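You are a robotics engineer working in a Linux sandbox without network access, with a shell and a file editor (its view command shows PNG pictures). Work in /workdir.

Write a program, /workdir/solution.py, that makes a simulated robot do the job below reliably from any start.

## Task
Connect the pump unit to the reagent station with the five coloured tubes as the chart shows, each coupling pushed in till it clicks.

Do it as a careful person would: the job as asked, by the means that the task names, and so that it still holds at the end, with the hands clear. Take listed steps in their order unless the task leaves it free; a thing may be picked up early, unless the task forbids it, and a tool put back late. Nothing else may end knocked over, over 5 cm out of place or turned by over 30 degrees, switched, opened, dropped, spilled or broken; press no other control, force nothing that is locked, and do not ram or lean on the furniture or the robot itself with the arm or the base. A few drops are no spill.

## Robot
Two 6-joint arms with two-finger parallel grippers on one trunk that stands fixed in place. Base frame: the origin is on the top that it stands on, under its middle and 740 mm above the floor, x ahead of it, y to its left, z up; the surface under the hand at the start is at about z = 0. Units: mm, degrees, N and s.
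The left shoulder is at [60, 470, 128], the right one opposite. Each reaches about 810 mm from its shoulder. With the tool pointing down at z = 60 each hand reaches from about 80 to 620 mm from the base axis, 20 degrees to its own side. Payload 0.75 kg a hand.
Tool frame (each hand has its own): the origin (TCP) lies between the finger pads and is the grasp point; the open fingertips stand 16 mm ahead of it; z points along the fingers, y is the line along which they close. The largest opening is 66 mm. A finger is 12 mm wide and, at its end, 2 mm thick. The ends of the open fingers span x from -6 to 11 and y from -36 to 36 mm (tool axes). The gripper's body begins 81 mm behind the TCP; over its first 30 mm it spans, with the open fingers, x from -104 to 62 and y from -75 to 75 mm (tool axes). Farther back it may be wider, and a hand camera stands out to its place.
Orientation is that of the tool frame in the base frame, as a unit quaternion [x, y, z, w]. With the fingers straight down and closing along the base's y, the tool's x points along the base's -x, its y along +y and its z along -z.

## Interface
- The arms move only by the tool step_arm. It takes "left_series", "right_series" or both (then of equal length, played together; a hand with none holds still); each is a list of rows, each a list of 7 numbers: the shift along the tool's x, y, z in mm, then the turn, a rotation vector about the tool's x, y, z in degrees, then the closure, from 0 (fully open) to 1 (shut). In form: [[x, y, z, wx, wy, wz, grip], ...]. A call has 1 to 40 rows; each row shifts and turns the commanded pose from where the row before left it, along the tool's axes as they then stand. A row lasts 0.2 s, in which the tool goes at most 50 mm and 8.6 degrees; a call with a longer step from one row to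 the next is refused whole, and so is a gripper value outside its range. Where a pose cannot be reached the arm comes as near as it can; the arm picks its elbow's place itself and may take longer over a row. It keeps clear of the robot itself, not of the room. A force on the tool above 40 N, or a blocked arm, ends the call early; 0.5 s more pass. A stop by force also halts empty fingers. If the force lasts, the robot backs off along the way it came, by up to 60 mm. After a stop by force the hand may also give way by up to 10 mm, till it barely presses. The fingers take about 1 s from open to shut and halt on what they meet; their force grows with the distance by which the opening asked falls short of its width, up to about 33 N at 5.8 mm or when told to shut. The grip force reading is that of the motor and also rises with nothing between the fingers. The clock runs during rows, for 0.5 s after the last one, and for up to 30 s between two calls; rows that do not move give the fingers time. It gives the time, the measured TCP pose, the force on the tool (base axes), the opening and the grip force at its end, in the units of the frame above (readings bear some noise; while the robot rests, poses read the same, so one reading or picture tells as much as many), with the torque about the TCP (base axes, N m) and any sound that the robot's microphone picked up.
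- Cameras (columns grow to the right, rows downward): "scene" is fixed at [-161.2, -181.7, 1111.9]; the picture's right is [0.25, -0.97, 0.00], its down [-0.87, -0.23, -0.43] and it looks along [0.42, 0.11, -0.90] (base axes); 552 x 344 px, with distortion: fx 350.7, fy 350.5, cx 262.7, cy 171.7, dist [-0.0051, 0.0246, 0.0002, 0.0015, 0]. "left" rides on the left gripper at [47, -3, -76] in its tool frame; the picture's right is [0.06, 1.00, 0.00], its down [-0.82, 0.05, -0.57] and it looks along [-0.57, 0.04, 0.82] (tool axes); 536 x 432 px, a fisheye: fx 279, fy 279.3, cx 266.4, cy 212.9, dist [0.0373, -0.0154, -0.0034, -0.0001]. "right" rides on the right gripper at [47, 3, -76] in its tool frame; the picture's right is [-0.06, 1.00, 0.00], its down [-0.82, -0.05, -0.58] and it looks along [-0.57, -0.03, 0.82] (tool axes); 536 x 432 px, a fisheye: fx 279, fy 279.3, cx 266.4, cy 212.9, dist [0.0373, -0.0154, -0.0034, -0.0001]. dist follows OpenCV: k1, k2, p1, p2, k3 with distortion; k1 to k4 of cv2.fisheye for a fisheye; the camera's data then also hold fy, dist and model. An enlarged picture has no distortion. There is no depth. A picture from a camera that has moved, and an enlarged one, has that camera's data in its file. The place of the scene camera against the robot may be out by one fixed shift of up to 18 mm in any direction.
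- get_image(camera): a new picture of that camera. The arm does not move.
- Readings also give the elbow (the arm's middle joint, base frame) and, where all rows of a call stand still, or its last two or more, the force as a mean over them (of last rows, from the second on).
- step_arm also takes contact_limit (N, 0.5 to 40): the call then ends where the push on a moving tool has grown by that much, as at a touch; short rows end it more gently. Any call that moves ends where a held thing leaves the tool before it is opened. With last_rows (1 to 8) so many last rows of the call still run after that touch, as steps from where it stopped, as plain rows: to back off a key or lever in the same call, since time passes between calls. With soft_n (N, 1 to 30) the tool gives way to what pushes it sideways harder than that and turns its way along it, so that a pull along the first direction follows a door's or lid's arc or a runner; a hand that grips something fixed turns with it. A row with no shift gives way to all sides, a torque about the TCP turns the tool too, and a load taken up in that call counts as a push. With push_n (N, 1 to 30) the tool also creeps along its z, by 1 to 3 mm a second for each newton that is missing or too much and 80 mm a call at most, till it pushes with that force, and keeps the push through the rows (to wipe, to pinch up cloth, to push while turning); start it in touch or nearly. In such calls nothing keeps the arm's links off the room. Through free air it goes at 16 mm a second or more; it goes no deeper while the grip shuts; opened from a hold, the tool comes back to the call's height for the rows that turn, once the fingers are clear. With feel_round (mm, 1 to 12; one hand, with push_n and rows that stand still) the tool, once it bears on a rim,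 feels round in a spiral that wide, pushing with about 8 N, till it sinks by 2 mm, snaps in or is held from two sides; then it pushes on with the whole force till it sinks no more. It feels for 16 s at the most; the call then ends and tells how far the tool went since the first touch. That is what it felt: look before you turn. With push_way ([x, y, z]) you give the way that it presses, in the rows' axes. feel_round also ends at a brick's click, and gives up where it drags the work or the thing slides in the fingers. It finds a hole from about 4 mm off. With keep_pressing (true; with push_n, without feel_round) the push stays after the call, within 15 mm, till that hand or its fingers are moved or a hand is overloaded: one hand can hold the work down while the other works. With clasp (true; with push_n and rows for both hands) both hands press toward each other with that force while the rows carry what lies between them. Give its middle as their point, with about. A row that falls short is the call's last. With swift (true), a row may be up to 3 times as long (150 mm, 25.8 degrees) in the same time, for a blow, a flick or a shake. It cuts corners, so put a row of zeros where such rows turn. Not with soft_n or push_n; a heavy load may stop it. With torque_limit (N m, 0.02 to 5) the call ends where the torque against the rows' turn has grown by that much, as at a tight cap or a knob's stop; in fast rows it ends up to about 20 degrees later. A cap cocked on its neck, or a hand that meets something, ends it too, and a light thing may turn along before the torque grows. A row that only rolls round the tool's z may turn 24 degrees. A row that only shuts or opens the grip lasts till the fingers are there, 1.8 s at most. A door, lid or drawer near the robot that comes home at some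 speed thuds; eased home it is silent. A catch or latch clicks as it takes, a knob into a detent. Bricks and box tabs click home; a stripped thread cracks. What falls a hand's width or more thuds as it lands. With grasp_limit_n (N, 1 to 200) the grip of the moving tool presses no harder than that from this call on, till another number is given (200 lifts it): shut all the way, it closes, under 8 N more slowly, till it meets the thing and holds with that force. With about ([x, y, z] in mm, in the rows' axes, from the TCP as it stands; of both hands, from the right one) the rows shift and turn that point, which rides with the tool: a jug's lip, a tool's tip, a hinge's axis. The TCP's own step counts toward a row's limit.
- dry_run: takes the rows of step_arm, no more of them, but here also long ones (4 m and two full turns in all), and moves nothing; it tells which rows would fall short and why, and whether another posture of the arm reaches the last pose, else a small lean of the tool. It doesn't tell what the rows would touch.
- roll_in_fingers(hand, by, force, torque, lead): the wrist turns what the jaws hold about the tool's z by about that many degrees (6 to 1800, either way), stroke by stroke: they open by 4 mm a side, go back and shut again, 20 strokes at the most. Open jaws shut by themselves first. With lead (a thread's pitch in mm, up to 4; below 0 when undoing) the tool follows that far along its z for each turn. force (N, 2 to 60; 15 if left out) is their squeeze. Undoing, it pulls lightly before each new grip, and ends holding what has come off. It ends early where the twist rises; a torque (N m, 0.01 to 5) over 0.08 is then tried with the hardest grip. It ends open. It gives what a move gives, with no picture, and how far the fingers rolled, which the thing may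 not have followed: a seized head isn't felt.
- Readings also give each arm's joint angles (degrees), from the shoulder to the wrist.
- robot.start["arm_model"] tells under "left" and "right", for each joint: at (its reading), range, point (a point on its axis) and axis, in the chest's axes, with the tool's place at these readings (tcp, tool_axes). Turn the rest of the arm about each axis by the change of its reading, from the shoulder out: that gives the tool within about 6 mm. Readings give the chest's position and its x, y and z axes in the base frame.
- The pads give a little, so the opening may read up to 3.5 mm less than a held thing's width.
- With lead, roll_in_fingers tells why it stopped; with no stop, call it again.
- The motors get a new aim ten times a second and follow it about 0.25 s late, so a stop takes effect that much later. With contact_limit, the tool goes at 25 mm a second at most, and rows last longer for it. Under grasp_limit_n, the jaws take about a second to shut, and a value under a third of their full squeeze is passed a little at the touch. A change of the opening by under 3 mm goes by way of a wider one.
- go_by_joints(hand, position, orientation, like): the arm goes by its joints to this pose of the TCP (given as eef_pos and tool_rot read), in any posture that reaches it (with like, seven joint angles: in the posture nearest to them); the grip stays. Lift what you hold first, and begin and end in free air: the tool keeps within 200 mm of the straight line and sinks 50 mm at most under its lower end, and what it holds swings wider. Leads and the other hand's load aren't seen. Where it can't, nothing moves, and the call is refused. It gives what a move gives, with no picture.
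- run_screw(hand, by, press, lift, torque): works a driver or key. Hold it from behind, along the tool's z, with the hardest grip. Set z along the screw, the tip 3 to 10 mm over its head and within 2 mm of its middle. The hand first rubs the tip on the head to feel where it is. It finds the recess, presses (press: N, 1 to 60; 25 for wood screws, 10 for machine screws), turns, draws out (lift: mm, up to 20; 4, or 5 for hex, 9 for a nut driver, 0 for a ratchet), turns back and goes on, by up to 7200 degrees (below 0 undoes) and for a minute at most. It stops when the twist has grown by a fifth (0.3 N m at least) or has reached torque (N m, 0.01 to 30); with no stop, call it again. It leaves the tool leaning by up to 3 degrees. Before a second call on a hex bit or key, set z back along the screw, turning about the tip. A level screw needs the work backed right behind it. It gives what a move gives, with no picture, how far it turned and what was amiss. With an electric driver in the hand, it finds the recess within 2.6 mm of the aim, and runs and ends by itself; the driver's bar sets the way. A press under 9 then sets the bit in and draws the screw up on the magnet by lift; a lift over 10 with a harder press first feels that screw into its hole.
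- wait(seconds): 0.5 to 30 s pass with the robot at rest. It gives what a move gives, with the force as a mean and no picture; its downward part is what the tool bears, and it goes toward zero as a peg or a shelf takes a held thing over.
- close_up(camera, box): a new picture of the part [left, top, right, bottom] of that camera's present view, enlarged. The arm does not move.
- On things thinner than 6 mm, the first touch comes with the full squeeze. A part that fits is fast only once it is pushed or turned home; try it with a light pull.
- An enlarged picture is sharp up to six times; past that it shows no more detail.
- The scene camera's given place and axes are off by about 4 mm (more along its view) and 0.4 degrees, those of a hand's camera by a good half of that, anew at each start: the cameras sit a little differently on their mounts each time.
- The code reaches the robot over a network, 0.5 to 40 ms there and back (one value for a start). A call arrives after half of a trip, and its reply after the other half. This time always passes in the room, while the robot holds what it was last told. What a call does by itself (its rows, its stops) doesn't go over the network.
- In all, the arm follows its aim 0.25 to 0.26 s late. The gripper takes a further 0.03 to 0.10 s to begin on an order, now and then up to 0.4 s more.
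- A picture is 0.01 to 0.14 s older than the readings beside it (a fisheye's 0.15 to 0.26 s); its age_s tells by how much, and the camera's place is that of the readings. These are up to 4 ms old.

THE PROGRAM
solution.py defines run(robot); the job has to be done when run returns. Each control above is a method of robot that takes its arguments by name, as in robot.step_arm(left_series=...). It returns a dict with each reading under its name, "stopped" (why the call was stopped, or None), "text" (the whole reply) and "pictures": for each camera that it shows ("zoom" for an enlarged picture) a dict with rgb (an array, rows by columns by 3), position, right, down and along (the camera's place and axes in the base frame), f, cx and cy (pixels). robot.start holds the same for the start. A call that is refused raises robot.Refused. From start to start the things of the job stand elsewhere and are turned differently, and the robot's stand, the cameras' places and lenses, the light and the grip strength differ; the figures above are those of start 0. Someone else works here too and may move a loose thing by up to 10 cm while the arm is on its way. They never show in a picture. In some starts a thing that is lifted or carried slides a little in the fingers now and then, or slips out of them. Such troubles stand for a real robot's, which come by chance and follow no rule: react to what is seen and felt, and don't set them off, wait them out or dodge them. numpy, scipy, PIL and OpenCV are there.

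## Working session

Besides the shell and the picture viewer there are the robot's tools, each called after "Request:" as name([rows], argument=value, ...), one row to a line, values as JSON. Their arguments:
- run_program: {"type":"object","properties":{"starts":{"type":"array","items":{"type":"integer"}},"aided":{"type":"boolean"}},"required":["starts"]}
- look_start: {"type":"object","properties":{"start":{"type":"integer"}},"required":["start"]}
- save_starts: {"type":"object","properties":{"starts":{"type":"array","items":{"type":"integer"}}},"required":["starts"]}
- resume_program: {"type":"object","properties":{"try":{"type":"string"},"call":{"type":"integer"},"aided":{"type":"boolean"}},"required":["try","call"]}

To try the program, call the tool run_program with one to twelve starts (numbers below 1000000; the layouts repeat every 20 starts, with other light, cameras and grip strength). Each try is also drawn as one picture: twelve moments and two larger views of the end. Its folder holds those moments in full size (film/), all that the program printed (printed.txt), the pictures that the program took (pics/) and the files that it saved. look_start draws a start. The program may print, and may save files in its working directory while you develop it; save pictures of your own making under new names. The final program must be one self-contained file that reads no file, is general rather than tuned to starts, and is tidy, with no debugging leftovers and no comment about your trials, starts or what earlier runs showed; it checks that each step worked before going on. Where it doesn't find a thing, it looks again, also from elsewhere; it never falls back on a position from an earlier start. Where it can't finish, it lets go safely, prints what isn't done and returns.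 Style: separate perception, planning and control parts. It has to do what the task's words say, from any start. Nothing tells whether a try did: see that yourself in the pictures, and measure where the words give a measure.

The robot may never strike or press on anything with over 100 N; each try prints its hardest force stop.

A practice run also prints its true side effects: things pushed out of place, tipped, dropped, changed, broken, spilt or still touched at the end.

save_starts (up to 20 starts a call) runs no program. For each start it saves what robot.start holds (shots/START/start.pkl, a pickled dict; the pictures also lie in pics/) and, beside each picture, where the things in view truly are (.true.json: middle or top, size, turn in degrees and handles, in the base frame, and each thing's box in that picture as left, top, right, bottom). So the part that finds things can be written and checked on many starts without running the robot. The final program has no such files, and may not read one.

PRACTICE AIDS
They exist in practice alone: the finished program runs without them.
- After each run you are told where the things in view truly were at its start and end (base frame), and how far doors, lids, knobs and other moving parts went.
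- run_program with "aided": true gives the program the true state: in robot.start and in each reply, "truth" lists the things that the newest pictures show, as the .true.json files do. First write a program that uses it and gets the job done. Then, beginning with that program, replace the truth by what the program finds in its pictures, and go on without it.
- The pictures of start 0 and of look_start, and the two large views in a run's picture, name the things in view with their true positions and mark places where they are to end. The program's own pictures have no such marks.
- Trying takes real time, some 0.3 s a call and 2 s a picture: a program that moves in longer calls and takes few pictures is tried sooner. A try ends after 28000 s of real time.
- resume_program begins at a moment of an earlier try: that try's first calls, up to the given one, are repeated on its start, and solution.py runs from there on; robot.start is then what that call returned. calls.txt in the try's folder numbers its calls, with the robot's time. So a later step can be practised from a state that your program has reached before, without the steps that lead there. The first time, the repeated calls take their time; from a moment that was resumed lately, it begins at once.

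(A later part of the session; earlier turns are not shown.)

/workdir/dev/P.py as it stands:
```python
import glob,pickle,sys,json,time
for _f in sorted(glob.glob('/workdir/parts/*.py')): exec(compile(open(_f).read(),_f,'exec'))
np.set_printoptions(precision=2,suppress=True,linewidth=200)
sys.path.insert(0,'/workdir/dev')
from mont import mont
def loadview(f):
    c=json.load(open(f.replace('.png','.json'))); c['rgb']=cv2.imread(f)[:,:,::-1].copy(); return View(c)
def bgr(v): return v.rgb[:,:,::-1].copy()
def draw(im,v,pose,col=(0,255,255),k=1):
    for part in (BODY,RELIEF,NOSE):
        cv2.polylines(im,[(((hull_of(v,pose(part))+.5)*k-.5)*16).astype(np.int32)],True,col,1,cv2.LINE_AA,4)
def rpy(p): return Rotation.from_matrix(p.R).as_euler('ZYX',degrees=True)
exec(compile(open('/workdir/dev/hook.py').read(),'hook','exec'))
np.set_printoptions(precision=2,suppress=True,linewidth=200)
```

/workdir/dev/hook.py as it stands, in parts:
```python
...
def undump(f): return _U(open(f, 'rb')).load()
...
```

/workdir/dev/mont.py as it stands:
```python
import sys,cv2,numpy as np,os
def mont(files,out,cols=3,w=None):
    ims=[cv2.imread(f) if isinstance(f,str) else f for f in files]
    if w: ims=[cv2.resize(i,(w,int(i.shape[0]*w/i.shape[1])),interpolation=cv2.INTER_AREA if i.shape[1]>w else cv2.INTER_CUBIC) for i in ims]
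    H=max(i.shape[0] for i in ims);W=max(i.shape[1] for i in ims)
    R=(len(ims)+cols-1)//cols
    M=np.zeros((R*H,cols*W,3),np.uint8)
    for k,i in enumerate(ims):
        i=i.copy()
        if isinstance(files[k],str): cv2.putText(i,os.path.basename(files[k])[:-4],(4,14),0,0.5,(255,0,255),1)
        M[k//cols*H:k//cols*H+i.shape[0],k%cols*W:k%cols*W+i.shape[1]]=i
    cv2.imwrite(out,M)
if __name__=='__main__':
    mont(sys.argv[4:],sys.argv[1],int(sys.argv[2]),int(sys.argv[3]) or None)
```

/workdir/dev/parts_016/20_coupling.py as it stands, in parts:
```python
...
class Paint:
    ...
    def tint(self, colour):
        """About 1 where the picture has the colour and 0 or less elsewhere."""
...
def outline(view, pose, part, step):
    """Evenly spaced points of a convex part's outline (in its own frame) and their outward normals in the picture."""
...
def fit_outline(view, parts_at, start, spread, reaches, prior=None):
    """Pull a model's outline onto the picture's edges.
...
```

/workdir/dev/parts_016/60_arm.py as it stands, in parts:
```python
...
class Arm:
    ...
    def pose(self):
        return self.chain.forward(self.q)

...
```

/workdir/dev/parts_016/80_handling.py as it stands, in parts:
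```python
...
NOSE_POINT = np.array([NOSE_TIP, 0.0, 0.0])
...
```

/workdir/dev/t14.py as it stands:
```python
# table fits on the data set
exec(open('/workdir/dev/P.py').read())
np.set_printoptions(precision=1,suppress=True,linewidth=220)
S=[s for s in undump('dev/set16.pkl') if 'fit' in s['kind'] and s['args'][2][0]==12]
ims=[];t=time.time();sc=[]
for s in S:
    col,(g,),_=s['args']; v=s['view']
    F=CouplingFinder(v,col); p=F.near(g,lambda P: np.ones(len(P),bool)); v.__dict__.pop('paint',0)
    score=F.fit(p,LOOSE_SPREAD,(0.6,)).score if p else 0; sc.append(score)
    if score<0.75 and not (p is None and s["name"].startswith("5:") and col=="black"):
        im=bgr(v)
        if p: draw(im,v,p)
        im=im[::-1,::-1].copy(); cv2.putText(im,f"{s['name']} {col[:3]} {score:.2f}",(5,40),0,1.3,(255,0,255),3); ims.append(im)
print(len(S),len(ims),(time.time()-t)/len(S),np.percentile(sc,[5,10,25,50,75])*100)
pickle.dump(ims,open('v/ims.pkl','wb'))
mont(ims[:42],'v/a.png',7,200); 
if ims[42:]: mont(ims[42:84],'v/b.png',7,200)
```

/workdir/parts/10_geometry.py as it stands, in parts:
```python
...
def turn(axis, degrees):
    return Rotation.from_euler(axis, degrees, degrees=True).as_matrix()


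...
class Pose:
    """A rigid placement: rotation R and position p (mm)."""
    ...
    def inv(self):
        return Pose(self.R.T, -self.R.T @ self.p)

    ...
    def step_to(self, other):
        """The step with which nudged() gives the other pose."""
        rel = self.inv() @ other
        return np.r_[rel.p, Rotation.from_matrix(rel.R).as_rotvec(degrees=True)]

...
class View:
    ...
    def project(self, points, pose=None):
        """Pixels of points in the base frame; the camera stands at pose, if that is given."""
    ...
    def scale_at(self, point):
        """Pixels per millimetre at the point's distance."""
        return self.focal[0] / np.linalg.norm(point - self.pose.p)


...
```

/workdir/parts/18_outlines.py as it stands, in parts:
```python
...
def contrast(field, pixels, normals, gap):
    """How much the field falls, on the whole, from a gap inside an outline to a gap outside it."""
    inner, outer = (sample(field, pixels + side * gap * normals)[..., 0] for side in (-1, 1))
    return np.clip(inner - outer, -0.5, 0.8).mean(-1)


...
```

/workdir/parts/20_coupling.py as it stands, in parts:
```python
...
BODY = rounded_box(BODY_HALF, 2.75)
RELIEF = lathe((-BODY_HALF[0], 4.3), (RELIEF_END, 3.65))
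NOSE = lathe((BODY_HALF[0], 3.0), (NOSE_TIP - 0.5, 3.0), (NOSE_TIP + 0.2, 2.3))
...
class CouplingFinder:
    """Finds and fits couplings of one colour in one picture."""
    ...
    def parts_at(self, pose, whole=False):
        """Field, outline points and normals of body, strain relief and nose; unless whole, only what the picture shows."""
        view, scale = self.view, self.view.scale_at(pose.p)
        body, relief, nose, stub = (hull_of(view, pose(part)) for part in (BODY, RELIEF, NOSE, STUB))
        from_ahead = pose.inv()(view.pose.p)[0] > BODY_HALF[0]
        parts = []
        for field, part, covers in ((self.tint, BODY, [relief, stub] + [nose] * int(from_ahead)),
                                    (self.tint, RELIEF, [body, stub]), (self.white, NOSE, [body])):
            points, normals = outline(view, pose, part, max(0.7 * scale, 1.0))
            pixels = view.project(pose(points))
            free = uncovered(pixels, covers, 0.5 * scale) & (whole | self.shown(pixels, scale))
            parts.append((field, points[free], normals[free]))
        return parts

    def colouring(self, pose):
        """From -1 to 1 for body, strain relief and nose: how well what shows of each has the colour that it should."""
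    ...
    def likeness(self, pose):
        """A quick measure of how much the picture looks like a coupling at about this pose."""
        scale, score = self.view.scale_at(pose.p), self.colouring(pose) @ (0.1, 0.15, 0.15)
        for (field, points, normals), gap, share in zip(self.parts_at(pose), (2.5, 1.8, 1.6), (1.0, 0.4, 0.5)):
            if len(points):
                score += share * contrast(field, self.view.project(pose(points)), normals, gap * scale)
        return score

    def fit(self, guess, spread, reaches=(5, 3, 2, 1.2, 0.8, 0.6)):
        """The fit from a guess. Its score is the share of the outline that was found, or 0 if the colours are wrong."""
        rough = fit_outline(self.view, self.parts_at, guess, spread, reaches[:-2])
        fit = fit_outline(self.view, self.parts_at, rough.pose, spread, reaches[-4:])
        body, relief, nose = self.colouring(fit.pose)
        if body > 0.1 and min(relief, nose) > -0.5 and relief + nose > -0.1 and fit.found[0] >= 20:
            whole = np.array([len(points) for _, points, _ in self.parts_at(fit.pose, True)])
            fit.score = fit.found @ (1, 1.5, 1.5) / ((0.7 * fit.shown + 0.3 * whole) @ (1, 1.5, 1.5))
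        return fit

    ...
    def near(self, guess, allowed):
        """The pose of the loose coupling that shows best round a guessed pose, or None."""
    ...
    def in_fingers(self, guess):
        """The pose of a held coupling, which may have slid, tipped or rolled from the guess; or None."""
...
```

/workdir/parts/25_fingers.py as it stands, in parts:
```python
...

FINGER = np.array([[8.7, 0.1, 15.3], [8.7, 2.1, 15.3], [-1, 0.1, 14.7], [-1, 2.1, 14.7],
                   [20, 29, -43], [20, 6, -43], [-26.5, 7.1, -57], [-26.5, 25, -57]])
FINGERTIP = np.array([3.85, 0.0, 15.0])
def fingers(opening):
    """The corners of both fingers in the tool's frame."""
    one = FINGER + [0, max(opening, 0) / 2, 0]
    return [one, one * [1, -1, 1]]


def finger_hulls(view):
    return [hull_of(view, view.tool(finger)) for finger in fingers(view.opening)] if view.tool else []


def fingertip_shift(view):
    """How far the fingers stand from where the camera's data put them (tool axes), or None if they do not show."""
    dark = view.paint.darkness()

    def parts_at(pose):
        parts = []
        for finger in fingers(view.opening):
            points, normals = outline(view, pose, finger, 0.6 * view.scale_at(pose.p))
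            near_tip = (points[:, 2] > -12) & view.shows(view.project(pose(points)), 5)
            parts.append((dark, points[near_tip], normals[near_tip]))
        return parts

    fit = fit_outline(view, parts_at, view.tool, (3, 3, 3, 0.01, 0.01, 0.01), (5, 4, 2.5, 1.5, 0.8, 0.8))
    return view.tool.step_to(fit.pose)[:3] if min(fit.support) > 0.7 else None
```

```bash
cd /workdir && sed -i 's/F.fit(p,LOOSE_SPREAD,(0.6,))/F.fit(p,LOOSE_SPREAD,(0.8,0.6,0.6))/' dev/t14.py && time python3 dev/t14.py
```

```text
471 10 0.22341049400864132 [ 79.7  85.1  95.5  98.9 100. ]
real	1m46.043s
user	1m45.391s
sys	0m0.454s
```

View /workdir/v/a.png

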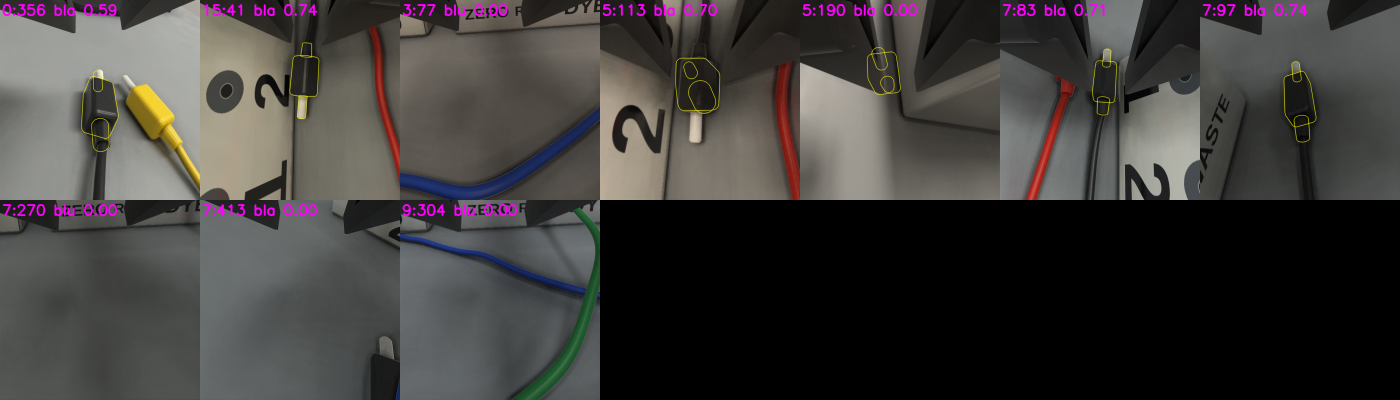

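```bash
cd /workdir && cat > dev/t15.py <<'E'
exec(open('/workdir/dev/P.py').read())
np.set_printoptions(precision=2,suppress=True,linewidth=220)
S={s['name']:s for s in undump('dev/set16.pkl') if 'fit' in s['kind'] and s['args'][2][0]==12}
ims=[]
for n in ('0:356','5:113','5:190','7:97'):
    s=S[n]; col,(g,),_=s['args']; v=s['view']; F=CouplingFinder(v,col)
    p=F.near(g,lambda P: np.ones(len(P),bool)) or g
    R=[]
    for h in range(0,360,15):
      for roll in (0,40):
          st=Pose(turn('z',h)@turn('x',roll),p.p)
          f=F.fit(st,LOOSE_SPREAD); R.append((f.score,h,roll,F.likeness(st),f))
    R.sort(key=lambda r:-r[0]); print(n,'guess',g.p.round(),rpy(g).round(),'got',p.p.round(),rpy(p).round())
    for r in R[:4]: print('   ',np.array(r[:4]),r[4].pose.p.round(),rpy(r[4].pose).round(),r[4].support,r[4].shown,F.colouring(r[4].pose))
    im=bgr(v); draw(im,v,g,(255,255,0)); draw(im,v,R[0][4].pose); ims.append(im[::-1,::-1].copy())
    ims.append(cv2.cvtColor(np.clip(F.tint[::-1,::-1,0]*128+60,0,255).astype(np.uint8),cv2.COLOR_GRAY2BGR))
mont(ims,'v/a.png',4,350)
E
python3 dev/t15.py
```

```text
0:356 guess [ 129. -233.    8.] [-111.    0.    1.] got [ 134. -226.   14.] [-113.    6.    3.]
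    [  0.63 255.    40.     1.05] [ 134. -226.   14.] [-113.    5.    3.] [0.88 0.13 0.  ] [136  23  17] [0.83 1.   0.25]
    [  0.6 255.    0.    1.1] [ 134. -226.   14.] [-113.    4.    3.] [0.83 0.2  0.  ] [137  25  18] [0.86 1.   1.  ]
    [  0.59 240.     0.     1.47] [ 134. -226.   14.] [-113.    5.    3.] [0.83 0.16 0.  ] [137  25  18] [0.85 1.   0.75]
    [  0.57 270.    40.     0.42] [ 135. -225.   16.] [-114.   13.    5.] [0.7  0.19 0.  ] [129  16   9] [1. 1. 0.]
5:113 guess [384. 144.  10.] [ 95.  -7. -13.] got [369. 147.  31.] [-37.  36. -30.]
    [  0.78 315.    40.     0.46] [366. 149.  36.] [-33.  41.  63.] [0.79 0.   0.  ] [87  0  0] [1.   0.89 0.  ]
    [  0.77 315.     0.     0.47] [366. 149.  36.] [-33.  40. -26.] [0.79 0.   0.  ] [82  0  0] [0.99 0.93 0.  ]
    [  0.75 330.     0.     0.23] [366. 149.  37.] [-32.  40. -26.] [0.78 0.   0.  ] [79  0  0] [0.99 0.92 0.  ]
    [  0.51 105.     0.     0.19] [373. 145.  25.] [108. -18.   3.] [0.55 0.22 0.51] [106   9  47] [0.88 0.   1.  ]
5:190 guess [ 542. -363.    8.] [178.   0.   1.] got [ 549. -391.   33.] [-82. -46.  -6.]
    [  0.48 225.    40.     0.09] [ 554. -401.   43.] [-91. -47.   1.] [0.71 0.   0.38] [48  0 13] [0.23 0.   0.08]
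    [  0.4  345.    40.     1.05] [ 562. -411.   55.] [-24. -24.  48.] [0.57 0.   0.24] [58  0 25] [0.17 0.   0.8 ]
    [  0.39 330.    40.     0.58] [ 562. -411.   55.] [-24. -24.  48.] [0.57 0.   0.24] [58  0 25] [0.13 0.   0.82]
    [  0.39 315.     0.     0.33] [ 560. -410.   54.] [-26. -26. -41.] [0.59 0.   0.19] [54  0 21] [0.75 0.   0.5 ]
7:97 guess [ 316. -348.    8.] [-84.   0.   1.] got [ 317. -349.    4.] [-84.  -2.  -0.]
    [  0.76 285.    40.     0.98] [ 317. -350.    2.] [-85.  -4.  44.] [0.61 1.   0.93] [140  36  30] [0.99 1.   1.  ]
    [  0.75 270.    40.     1.01] [ 317. -350.    2.] [-85.  -3.  43.] [0.6  1.   0.93] [141  35  30] [1. 1. 1.]
    [  0.73 270.     0.     1.12] [ 316. -348.    4.] [-84.  -1.  -0.] [0.71 0.53 1.  ] [139  32  29] [1. 1. 1.]
    [  0.73 285.     0.     0.91] [ 316. -348.    4.] [-84.  -1.  -0.] [0.71 0.53 1.  ] [139  32  29] [1. 1. 1.]
```

View /workdir/v/a.png

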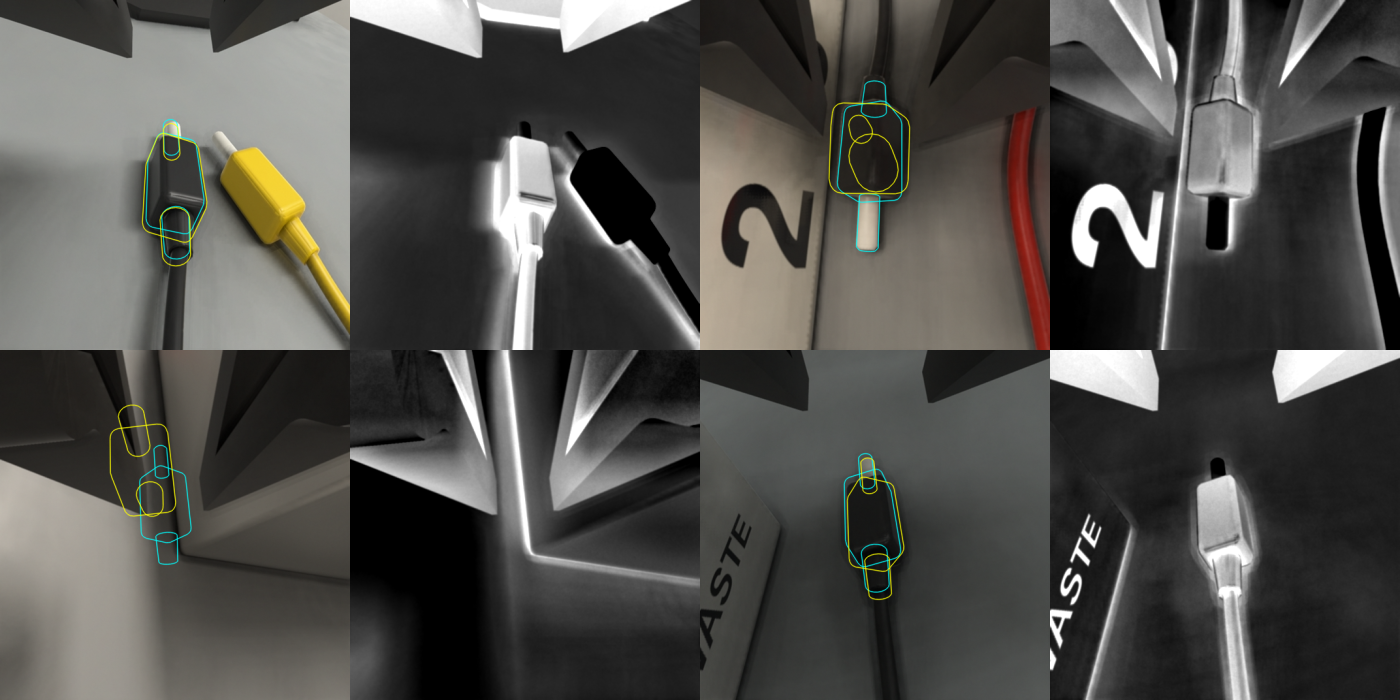

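```bash
cd /workdir && python3 - <<'E'
p='parts/20_coupling.py'; s=open(p).read()
s=s.replace('''        for field, part, covers in ((self.tint, BODY, [relief, stub] + [nose] * int(from_ahead)),
                                    (self.tint, RELIEF, [body, stub]), (self.white, NOSE, [body])):
            points, normals = outline(view, pose, part, max(0.7 * scale, 1.0))
''','''        for field, part, spacing, covers in ((self.tint, BODY, 0.9, [relief, stub] + [nose] * int(from_ahead)),
                                             (self.tint, RELIEF, 0.6, [body, stub]), (self.white, NOSE, 0.35, [body])):
            points, normals = outline(view, pose, part, spacing * max(scale, 1.5))
''')
s=s.replace('''        if body > 0.1 and min(relief, nose) > -0.5 and relief + nose > -0.1 and fit.found[0] >= 20:
''','''        lying = abs(fit.pose.R[2, 0]) < 0.55
        if lying and body > 0.1 and min(relief, nose) > -0.5 and relief + nose > -0.1 and fit.found[0] >= 15:
''')
s=s.replace("fit.score = fit.found @ (1, 1.5, 1.5) / ((0.7 * fit.shown + 0.3 * whole) @ (1, 1.5, 1.5))","fit.score = fit.found.sum() / (0.7 * fit.shown + 0.3 * whole).sum()")
open(p,'w').write(s)
E
python3 dev/t15.py; python3 dev/t14.py
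```

```text
0:356 guess [ 129. -233.    8.] [-111.    0.    1.] got [ 126. -233.    5.] [-111.   -1.   -1.]
    [  0.73 240.     0.     1.2 ] [ 126. -233.    5.] [-111.   -2.   -1.] [0.72 0.89 0.65] [110  35  48] [0.87 1.   1.  ]
    [  0.73 255.     0.     0.69] [ 126. -233.    5.] [-111.   -2.   -1.] [0.72 0.89 0.65] [110  35  48] [0.87 1.   1.  ]
    [  0.55 270.     0.     0.4 ] [ 135. -225.   16.] [-114.   14.    5.] [0.7  0.22 0.  ] [100  18  17] [1. 1. 0.]
    [  0.54 255.    40.     0.64] [ 124. -235.    2.] [-110.   -5.   29.] [0.34 0.95 0.63] [110  41  54] [0.98 0.94 1.  ]
5:113 guess [384. 144.  10.] [ 95.  -7. -13.] got [385. 144.   9.] [ 94.  -5. -10.]
    [ 0.92 90.    0.    0.94] [385. 144.   9.] [ 94.  -5. -10.] [0.82 0.96 1.  ] [ 88  23 107] [0.96 0.99 1.  ]
    [  0.92 105.     0.     0.13] [385. 144.   9.] [ 94.  -5. -10.] [0.82 0.96 1.  ] [ 88  23 107] [0.96 0.99 1.  ]
    [ 0.88 90.   40.    0.96] [385. 144.   9.] [94. -5. 25.] [0.73 0.83 1.  ] [ 85  24 108] [0.99 0.98 1.  ]
    [  0.85 105.    40.    -0.02] [383. 143.  12.] [92. -2. 29.] [0.74 0.52 1.  ] [ 86  23 108] [0.99 0.98 1.  ]
5:190 guess [ 542. -363.    8.] [178.   0.   1.] got [ 542. -363.    8.] [178.   0.   1.]
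    [ 0.31 15.   40.    0.07] [ 529. -358.   -1.] [ 5.  0. 41.] [0.32 0.13 0.37] [62 23 92] [ 0.57  0.7  -0.42]
    [  0.27 330.    40.     0.15] [ 553. -380.   21.] [-28. -27.  49.] [0.47 0.   0.  ] [55  0 29] [0.3  0.   0.86]
    [0.   0.   0.   0.77] [ 537. -360.    6.] [ 1.  2. 30.] [0.01 0.54 0.08] [84 26 97] [0.82 1.   0.17]
    [ 0.    0.   40.    0.69] [ 532. -350.   -5.] [ 3.  4. 36.] [0.04 0.5  0.08] [83 22 92] [ 0.85  1.   -0.12]
7:97 guess [ 316. -348.    8.] [-84.   0.   1.] got [ 317. -350.    2.] [-85.  -3.  43.]
    [  0.78 270.     0.     1.11] [ 317. -349.    4.] [-84.  -1.  -0.] [0.72 0.59 1.  ] [109  37  57] [1. 1. 1.]
    [  0.78 285.     0.     0.9 ] [ 317. -349.    4.] [-84.  -1.  -0.] [0.72 0.59 1.  ] [109  37  57] [1. 1. 1.]
    [  0.78 285.    40.     0.97] [ 317. -350.    2.] [-85.  -4.  44.] [0.61 1.   0.95] [109  40  59] [1. 1. 1.]
    [  0.74 270.    40.     0.98] [ 317. -350.    4.] [-84.   0.  41.] [0.56 0.92 0.98] [107  36  54] [0.95 1.   1.  ]
471 7 0.21378450130454546 [ 81.   86.1  94.9  99.1 100. ]
```

View /workdir/v/a.png

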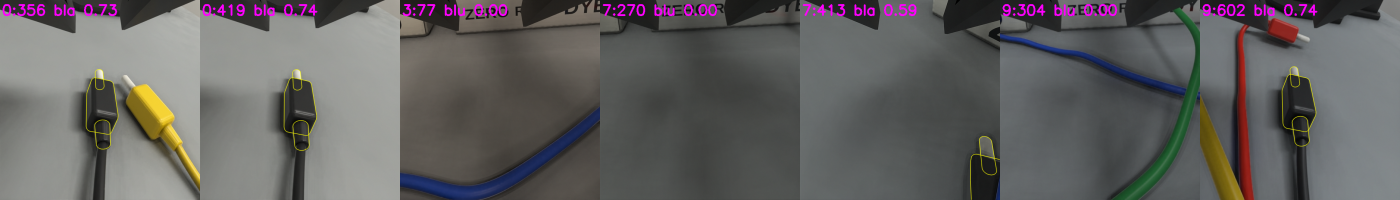

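```bash
cd /workdir && cat > dev/t16.py <<'E'
# held fits on the data set
exec(open('/workdir/dev/P.py').read())
np.set_printoptions(precision=1,suppress=True,linewidth=220)
S=[s for s in undump('dev/set16.pkl') if 'fit' in s['kind'] and s['args'][2][0]==5]
ims=[];t=time.time();D={}
for s in S:
    col,gs,_=s['args']; g=gs[0]; v=s['view']
    F=CouplingFinder(v,col); p=F.in_fingers(g)
    f=F.fit(p,(5, 1.5, 4, 6, 10, 2),(0.8,0.6,0.6)) if p else None; v.__dict__.pop('paint',0)
    d=s['pose'].step_to(p) if p and s['pose'] else None
    if p: D.setdefault(col,[]).append(np.r_[(v.tool.inv()@p).p,(v.tool.inv()@p)(NOSE_POINT),f.score*100,f.support*100])
    if p is None or d is None or f.score<0.6 or np.abs(d[:3]).max()>3.5:
        im=bgr(v)
        if s['pose']: draw(im,v,s['pose'],(255,255,0))
        if p: draw(im,v,p)
        im=im[::-1,::-1].copy(); cv2.putText(im,f"{s['name']} {col[:3]} {f.score if p else 0:.2f}",(5,40),0,1.3,(255,0,255),3); ims.append(im)
print(len(S),len(ims),(time.time()-t)/len(S))
for c,d in D.items(): print(c,len(d),np.median(d,0),np.std(d,0)[:6])
mont(ims[:28],'v/a.png',7,200)
E
python3 dev/t16.py
```

```text
327 32 0.2026787963482218
green 41 [  1.8   0.1  13.7 -20.2  -0.   31.2  80.3 100.  100.    0. ] [1.1 1.  3.9 1.3 0.9 4.6]
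red 50 [  1.8   0.2  14.6 -20.    0.3  32.   79.  100.  100.    0. ] [2.3 1.3 3.4 4.9 1.5 5.4]
black 80 [  2.9   0.2  12.9 -19.3   0.3  30.1  75.1  92.4 100.    0. ] [1.5 1.2 2.8 2.2 1.6 3.2]
blue 67 [  2.4   0.1  14.1 -19.8  -0.   30.5  82.1 100.  100.    0. ] [1.  1.2 2.  1.8 1.4 2.2]
yellow 89 [  1.7   0.1  16.5 -21.    0.1  33.1  83.3 100.  100.  100. ] [2.  0.7 2.3 1.7 0.9 2.2]
```

View /workdir/v/a.png

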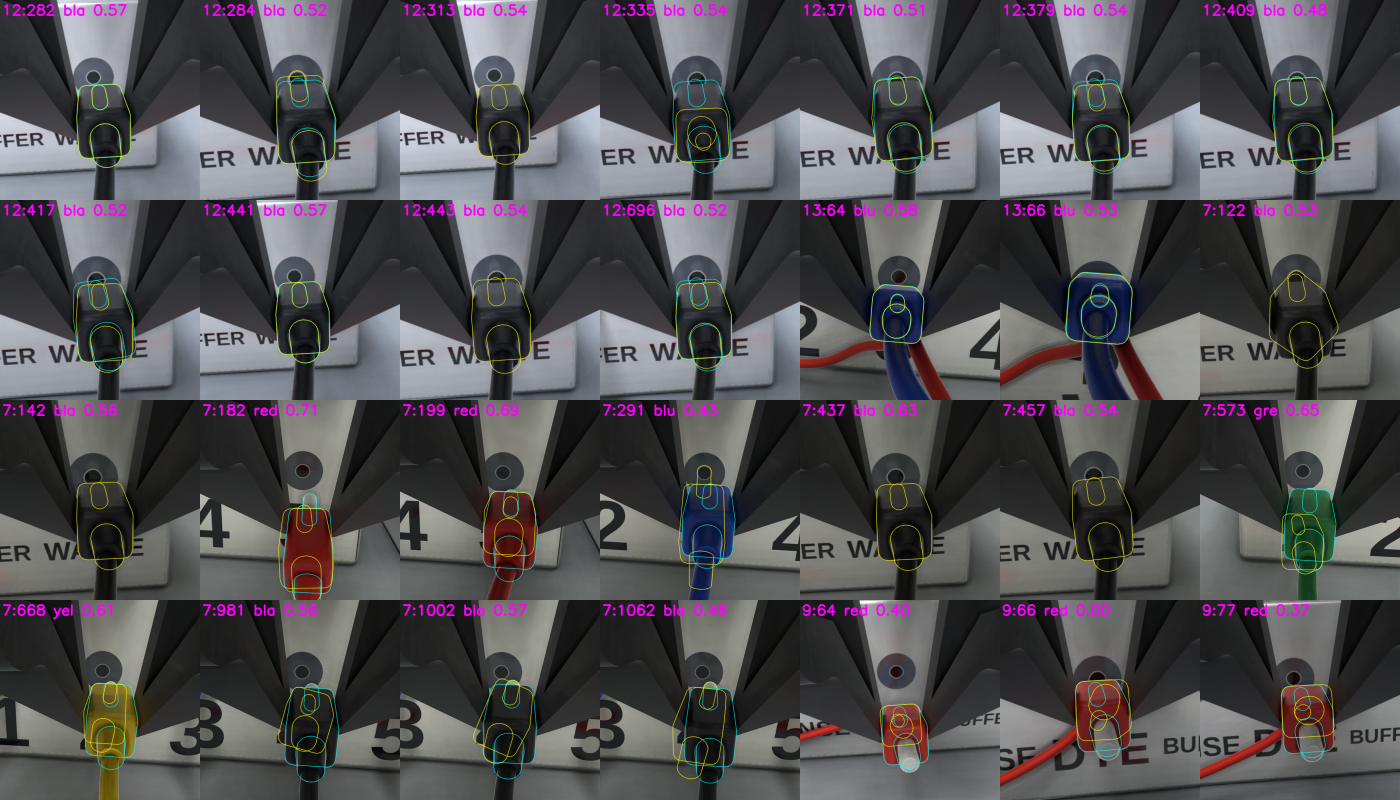

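```bash
cd /workdir && cat > dev/t15.py <<'E'
exec(open('/workdir/dev/P.py').read())
np.set_printoptions(precision=2,suppress=True,linewidth=220)
S={s['name']:s for s in undump('dev/set16.pkl') if 'fit' in s['kind'] and s['args'][2][0]==5}
ims=[]
for n in ('7:291','7:573','7:981','7:122','12:335','12:284'):
    s=S[n]; col,gs,_=s['args']; g=gs[0]; v=s['view']; F=CouplingFinder(v,col)
    im=bgr(v); draw(im,v,g,(255,255,0))
    for h in finger_hulls(v): cv2.polylines(im,[(h*16).astype(np.int32)],True,(0,255,0),1,cv2.LINE_AA,4)
    im=np.clip(255*(im/255.)**0.6,0,255).astype(np.uint8)
    ims.append(im[::-1,::-1].copy()); print(n,v.opening,v.rgb.shape,v.scale_at(g.p),fingertip_shift(v))
mont(ims,'v/a.png',3,460)
for run in sorted(glob.glob('runs/016_*')):
    L=undump(run+'/log.pkl'); j=[e for e in L if e['kind']=='job'][0]
    print(run,[c.p for c in j['camera']])
    for a in ('left','right'):
        V=[e['view'] for e in L if e['kind']=='view' and e['arm']==a][:6]
        print('   ',a,[None if s is None else s.round(1).tolist() for s in map(fingertip_shift,V)])
E
python3 dev/t15.py
```

```text
7:291 15.0 (536, 536, 3) 7.509170987706812 None
7:573 15.1 (536, 536, 3) 7.3664387296279665 None
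7:981 14.7 (536, 536, 3) 7.62813624103636 [-2.75 -5.43  3.89]
7:122 14.9 (536, 536, 3) 8.163451589166588 [-1.54 -0.4   3.23]
12:335 14.9 (536, 536, 3) 8.160759463037554 [-1.88  0.03  3.37]
12:284 14.8 (536, 536, 3) 8.489745294544202 [-1.51  0.29  2.69]
runs/016_start0 [array([ 48.6 ,  -4.32, -78.59]), array([ 50.  ,   2.86, -78.65])]
    left [[-0.1, -0.3, 0.6], [-0.2, 0.3, 1.0], [0.0, 0.0, 0.7], None, [-0.3, 0.1, 1.0], [-0.5, 0.1, 1.0]]
    right [[-0.2, 0.0, 0.6], [0.3, -0.0, 0.7], [-0.2, -0.1, 1.1], None, [0.0, 0.1, 0.4], [-1.5, 0.4, 1.9]]
runs/016_start12 [array([ 46.63,  -0.88, -75.76]), array([ 48.52,   2.91, -75.1 ])]
    left [[-0.6, 0.0, 0.6], [-0.1, -0.0, 0.7], [-0.1, 0.3, 0.7], None, [-0.1, 0.2, 1.2], [-0.5, 0.1, 1.3]]
    right [[-0.4, 0.2, 0.9], [-0.0, 0.0, 0.6], [-0.2, -1.2, 1.1], None, [-0.5, 0.3, 0.8], [-0.6, -1.0, 2.1]]
runs/016_start13 [array([ 48.41,  -1.63, -75.82]), array([ 46.44,   3.65, -77.24])]
    left [[-0.5, 0.1, 0.8], [-0.1, -0.0, 0.8], [-0.1, -0.4, 0.4], None, [-0.4, 0.1, 0.7], [-0.4, 0.0, 0.5]]
    right [[-0.2, -0.2, 0.6], [-0.1, 0.0, 0.7], [0.6, 0.7, -0.2], None, [-0.2, 0.0, 0.5], [0.1, 0.8, 1.2]]
runs/016_start14 [array([ 46.42,  -2.55, -76.2 ]), array([ 47.9 ,   1.29, -76.76])]
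    left [[-0.1, -0.3, 0.6], [-0.1, 0.0, 0.5], [-0.3, 0.0, 0.8], None, None, [-0.3, -0.1, 1.4]]
    right [[-0.2, 0.3, 0.6], [0.3, -0.0, 1.0], [-0.1, -0.9, 0.7], None, [0.1, 0.2, 0.7], [-0.8, -0.5, 1.3]]
runs/016_start15 [array([ 49.26,  -4.36, -77.83]), array([ 47.84,   1.34, -76.75])]
    left [[-0.3, 0.0, 0.8], [-0.1, 0.0, 0.2], [0.1, 0.3, 0.7], None, [-0.5, 0.1, 0.8], [-0.3, 0.3, 0.8]]
    right [[-0.4, -0.5, 1.2], [-0.1, -0.0, 0.8], [0.5, 0.5, 0.2], None, [-0.5, -0.5, 0.8], [-0.0, 0.9, 1.7]]
runs/016_start16 [array([ 47.64,  -2.62, -74.97]), array([ 46.68,   1.66, -79.53])]
    left [[-0.1, 0.2, 0.7], [-0.3, 0.0, 0.7], [-0.0, -0.2, 1.0], None, [-0.4, 0.3, 0.9], [-0.3, 0.3, 1.0]]
    right [[-0.1, 0.0, 0.7], [-0.1, 0.1, 0.5], [0.6, -0.4, 0.7], None, [-0.5, -0.0, 0.6], [1.1, -0.0, 0.4]]
runs/016_start3 [array([ 47.68,  -2.18, -78.48]), array([ 50.17,   2.52, -79.37])]
    left [[-0.3, -0.1, 0.9], [0.1, -0.0, 0.6], [-0.1, 0.1, 0.5], None, [-0.2, 0.2, 0.7], [-0.3, 0.1, 0.5]]
    right [[-0.9, -0.0, 0.9], [-0.1, 0.3, 0.4], [0.3, -0.7, 0.6], None, [-1.0, 0.4, 0.7], [-0.1, 0.1, 0.8]]
runs/016_start5 [array([ 48.37,  -0.4 , -77.45]), array([ 48.73,   7.67, -79.73])]
    left [[-0.2, 0.1, 1.2], [-0.5, 0.0, 0.9], [-0.2, -0.1, 1.0], None, [-0.2, 0.3, 1.3], [-0.5, 0.3, 1.3]]
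    right [[-0.9, 0.0, 1.0], [-0.4, 0.4, 0.7], [0.6, -0.1, 0.7], None, [-1.0, 0.4, 0.8], None]
runs/016_start7 [array([ 46.82,  -2.58, -76.47]), array([ 47.41,   5.11, -74.16])]
    left [None, None, None, None, None, None]
    right [[-0.7, -0.2, 0.7], [-0.1, 0.0, 0.7], [0.7, -0.0, 0.0], None, [-0.6, -0.6, 0.8], [0.0, 0.2, 2.6]]
runs/016_start9 [array([ 45.37,  -2.74, -74.44]), array([ 49.1 ,   4.07, -77.06])]
    left [[-0.2, -0.1, 0.9], [-0.3, 0.3, 0.9], [-0.1, 0.0, 0.6], None, [-0.6, 0.1, 0.8], [-0.5, 0.2, 0.8]]
    right [[0.1, -0.1, 0.7], [-0.1, -0.0, 0.8], [-0.5, 0.9, 0.9], None, [-0.0, -0.0, 0.8], [-1.0, 1.2, 0.6]]
```

View /workdir/v/a.png

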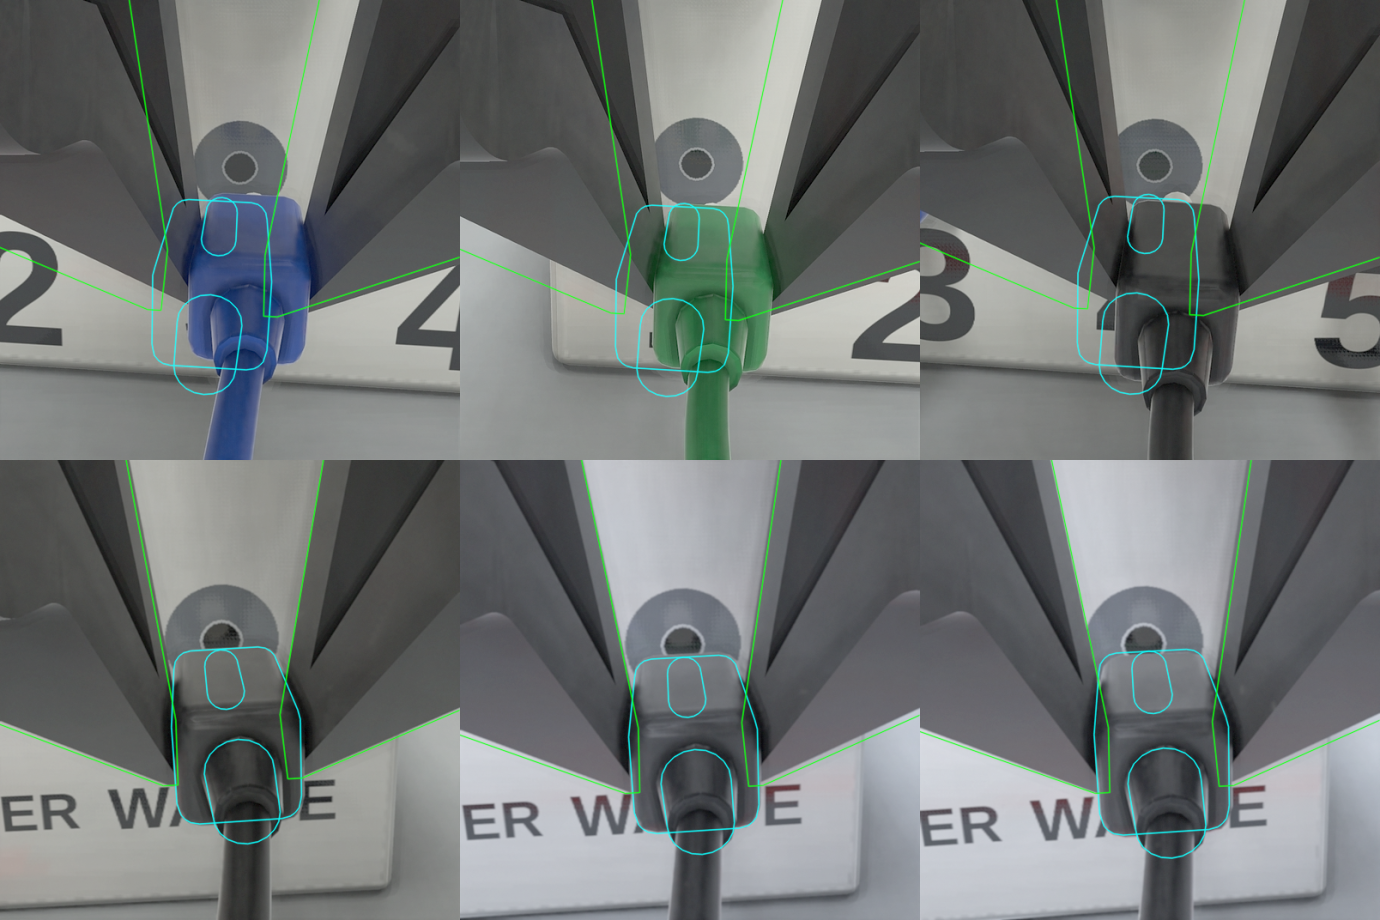

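```bash
cd /workdir && python3 - <<'E'
p='parts/25_fingers.py'; s=open(p).read()
s=s.replace("""FINGER = np.array([[8.7, 0.1, 15.3], [8.7, 2.1, 15.3], [-1, 0.1, 14.7], [-1, 2.1, 14.7],
                   [20, 29, -43], [20, 6, -43], [-26.5, 7.1, -57], [-26.5, 25, -57]])""","""FINGER = np.array([[8.5, 0.1, 16], [8.5, 2.1, 16], [-1.2, 0.1, 15.4], [-1.2, 2.1, 15.4],
                   [20, 29, -42.3], [20, 6, -42.3], [-26.7, 7.1, -56.3], [-26.7, 25, -56.3]])""")
s=s.replace("""    fit = fit_outline(view, parts_at, view.tool, (3, 3, 3, 0.01, 0.01, 0.01), (5, 4, 2.5, 1.5, 0.8, 0.8))
""","""    points, normals = (np.vstack([part[k] for part in parts_at(view.tool)]) for k in (1, 2))
    shifts = np.array(list(itertools.product(np.arange(-9, 9.1, 1.5), repeat=3)))
    edge = contrast(dark, view.project(view.tool(points + shifts[:, None])), normals, 1.2 * view.scale_at(view.tool.p))
    start = view.tool @ Pose(None, shifts[np.argmax(edge - 0.002 * np.linalg.norm(shifts, axis=1))])
    fit = fit_outline(view, parts_at, start, (3, 3, 3, 0.01, 0.01, 0.01), (3, 2, 1.5, 0.8, 0.8))
""")
open(p,'w').write(s)
E
cat > dev/t17.py <<'E'
exec(open('/workdir/dev/P.py').read())
D=[]
for run in sorted(glob.glob('runs/016_*')):
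    L=undump(run+'/log.pkl')
    for a in ('left','right'):
        V=[e['view'] for e in L if e['kind']=='view' and e['arm']==a][:4]
        print(run[-7:],a,[None if s is None else s.round(1).tolist() for s in map(fingertip_shift,V)])
    for e in L:
        if e['kind']=='ring' and e['args'][3][0]==4: D.append(e['args'][0].step_to(e['pose'])[:3])
D=np.array(D); print(len(D),D.mean(0),D.std(0),np.percentile(np.abs(D),95,axis=0))
E
python3 dev/t17.py
```

```text
_start0 left [[0.0, -0.3, -0.1], [-0.0, 0.3, 0.2], [0.2, 0.0, -0.1], None]
_start0 right [[0.0, 0.0, -0.2], [0.5, -0.0, -0.1], [-0.0, -0.1, 0.4], None]
start12 left [[-0.4, 0.0, -0.2], [0.1, -0.0, -0.1], [0.1, 0.3, -0.1], None]
start12 right [[-0.3, 0.2, 0.1], [0.2, -0.0, -0.1], [0.0, -1.2, 0.4], None]
start13 left [[-0.3, 0.1, -0.0], [0.0, -0.0, 0.0], [0.1, -0.4, -0.4], None]
start13 right [[-0.1, -0.2, -0.2], [0.1, 0.0, -0.1], [0.7, 0.7, -1.0], None]
start14 left [[0.1, -0.2, -0.1], [0.1, 0.0, -0.2], [-0.1, 0.0, 0.2], None]
start14 right [[0.0, 0.3, -0.2], [0.5, -0.0, 0.3], [0.1, -0.9, -0.1], None]
start15 left [[-0.2, 0.0, 0.0], [0.0, 0.0, -0.6], [0.2, 0.3, -0.1], None]
start15 right [[-0.2, -0.5, 0.4], [0.0, -0.0, -0.0], [0.7, 0.5, -0.6], None]
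start16 left [[0.0, 0.2, -0.1], [-0.1, 0.0, -0.1], [0.2, -0.2, 0.3], None]
start16 right [[0.0, 0.0, -0.1], [0.1, 0.1, -0.3], [0.8, -0.4, -0.1], None]
_start3 left [[-0.1, -0.1, 0.1], [0.3, 0.0, -0.2], [0.1, 0.1, -0.3], None]
_start3 right [[-0.7, -0.0, 0.1], [0.0, 0.3, -0.3], [0.5, -0.7, -0.1], None]
_start5 left [[0.0, 0.1, 0.5], [-0.3, 0.0, 0.1], [-0.0, -0.1, 0.2], None]
_start5 right [[-0.8, 0.0, 0.2], [-0.3, 0.4, -0.1], [0.8, -0.1, -0.0], None]
_start7 left [[-1.7, -5.4, 1.4], [-1.6, -5.6, 1.2], [-1.3, -5.6, 1.1], None]
_start7 right [[-0.5, -0.2, -0.0], [0.0, 0.0, -0.1], [0.8, -0.0, -0.7], None]
_start9 left [[0.0, -0.1, 0.1], [-0.1, 0.3, 0.1], [0.1, 0.0, -0.2], None]
_start9 right [[0.3, -0.1, -0.0], [0.1, -0.0, 0.0], [-0.3, 0.9, 0.1], None]
138 [-0.1  -0.    0.17] [0.19 0.41 0.39] [0.43 0.82 0.81]
```

```bash
cd /workdir && cat > dev/t17.py <<'E'
exec(open('/workdir/dev/P.py').read())
for run in ('runs/016_start12','runs/016_start13'):
    L=undump(run+'/log.pkl')
    for a in ('right',):
        V=[e['view'] for e in L if e['kind']=='view' and e['arm']==a]
        for v in V[:5]:
            s=fingertip_shift(v)
            print(run[-7:],a,v.fisheye,Pose().step_to(v.in_lens),v.opening,s, None if s is None else v.project(v.tool(np.array([f[0] for f in fingers(v.opening)])+s)).ravel())
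        print([ (np.round(v.in_lens.p,1).tolist()) for v in V[5:25]])
E
python3 dev/t17.py
```

```text
start12 right True [-0.05  0.89  0.43 -0.    0.01 -0.08] 66.0 [-0.26  0.22  0.07] [357.21 152.44 176.14 162.49]
start12 right True [-0.36  0.57  0.24 -0.02  0.02 -0.12] 66.0 [ 0.15 -0.   -0.13] [357.51 152.61 176.07 162.55]
start12 right True [-1.43  0.45  0.49 -0.12 -0.04 -0.16] 66.0 [ 0.03 -1.19  0.36] [357.4  152.35 176.39 162.15]
start12 right True [-1.18  0.74  0.83 -0.09 -0.03 -0.07] 66.0 None None
start12 right False [-0.15  0.72  0.38 -0.13  0.01 -0.07] 66.0 [-0.36  0.26  0.01] [360.83 336.99 149.85 349.02]
[[-1.4, 0.4, 0.5], [-1.3, 0.5, 0.5], [-0.8, 1.0, 0.7], [-1.0, 0.8, 0.4], [-0.3, 0.7, 0.5], [-0.1, 0.8, 0.6], [-0.9, 0.9, 0.2], [-1.1, 0.9, 0.4], [-0.1, 0.5, 0.0], [-0.1, 0.4, 0.4], [-0.2, 0.4, 0.1], [-0.3, 0.5, 0.1], [-0.1, 0.7, 0.2], [-0.0, 1.0, 0.3], [-0.4, 0.5, 0.0], [-0.2, 0.5, 0.1], [-0.1, 0.7, 0.3], [-1.0, 0.8, 0.4], [-1.1, 0.9, 0.6], [0.1, 1.2, 0.2]]
start13 right True [-0.17 -0.24  0.81 -0.01  0.03  0.09] 66.2 [-0.07 -0.23 -0.16] [353.71 147.38 172.47 157.92]
start13 right True [ 0.07 -0.49  0.7  -0.08  0.03  0.05] 66.2 [ 0.08  0.02 -0.11] [353.76 147.37 172.56 157.78]
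start13 right True [ 0.87 -0.49 -0.35 -0.02 -0.07 -0.  ] 66.2 [ 0.74  0.71 -0.96] [353.9  147.45 172.67 157.76]
start13 right True [ 0.61 -0.51  0.19  0.02 -0.02  0.01] 66.2 None None
start13 right False [ 0.05 -0.34  0.5  -0.05  0.01  0.11] 66.2 [ 0.01  0.03 -0.29] [360.94 334.39 148.88 346.82]
[[1.0, -0.8, 0.3], [1.0, -0.7, -0.1], [1.3, -0.9, 0.0], [0.1, -0.3, 0.6], [0.1, -0.3, 0.6], [0.4, -0.3, 0.4], [0.2, -0.4, 0.4], [0.2, -0.0, 0.5], [0.9, -0.8, -0.4], [0.9, -0.4, -0.2], [0.2, -0.2, 0.5], [0.1, -0.4, 0.9], [1.0, -0.8, 0.1], [0.9, -0.4, -0.3], [0.3, -0.2, 0.5], [0.0, -0.4, 0.4], [0.9, -0.1, -0.0], [0.6, -0.4, 0.4], [0.3, -0.2, 0.5], [0.2, -0.3, 0.5]]
```

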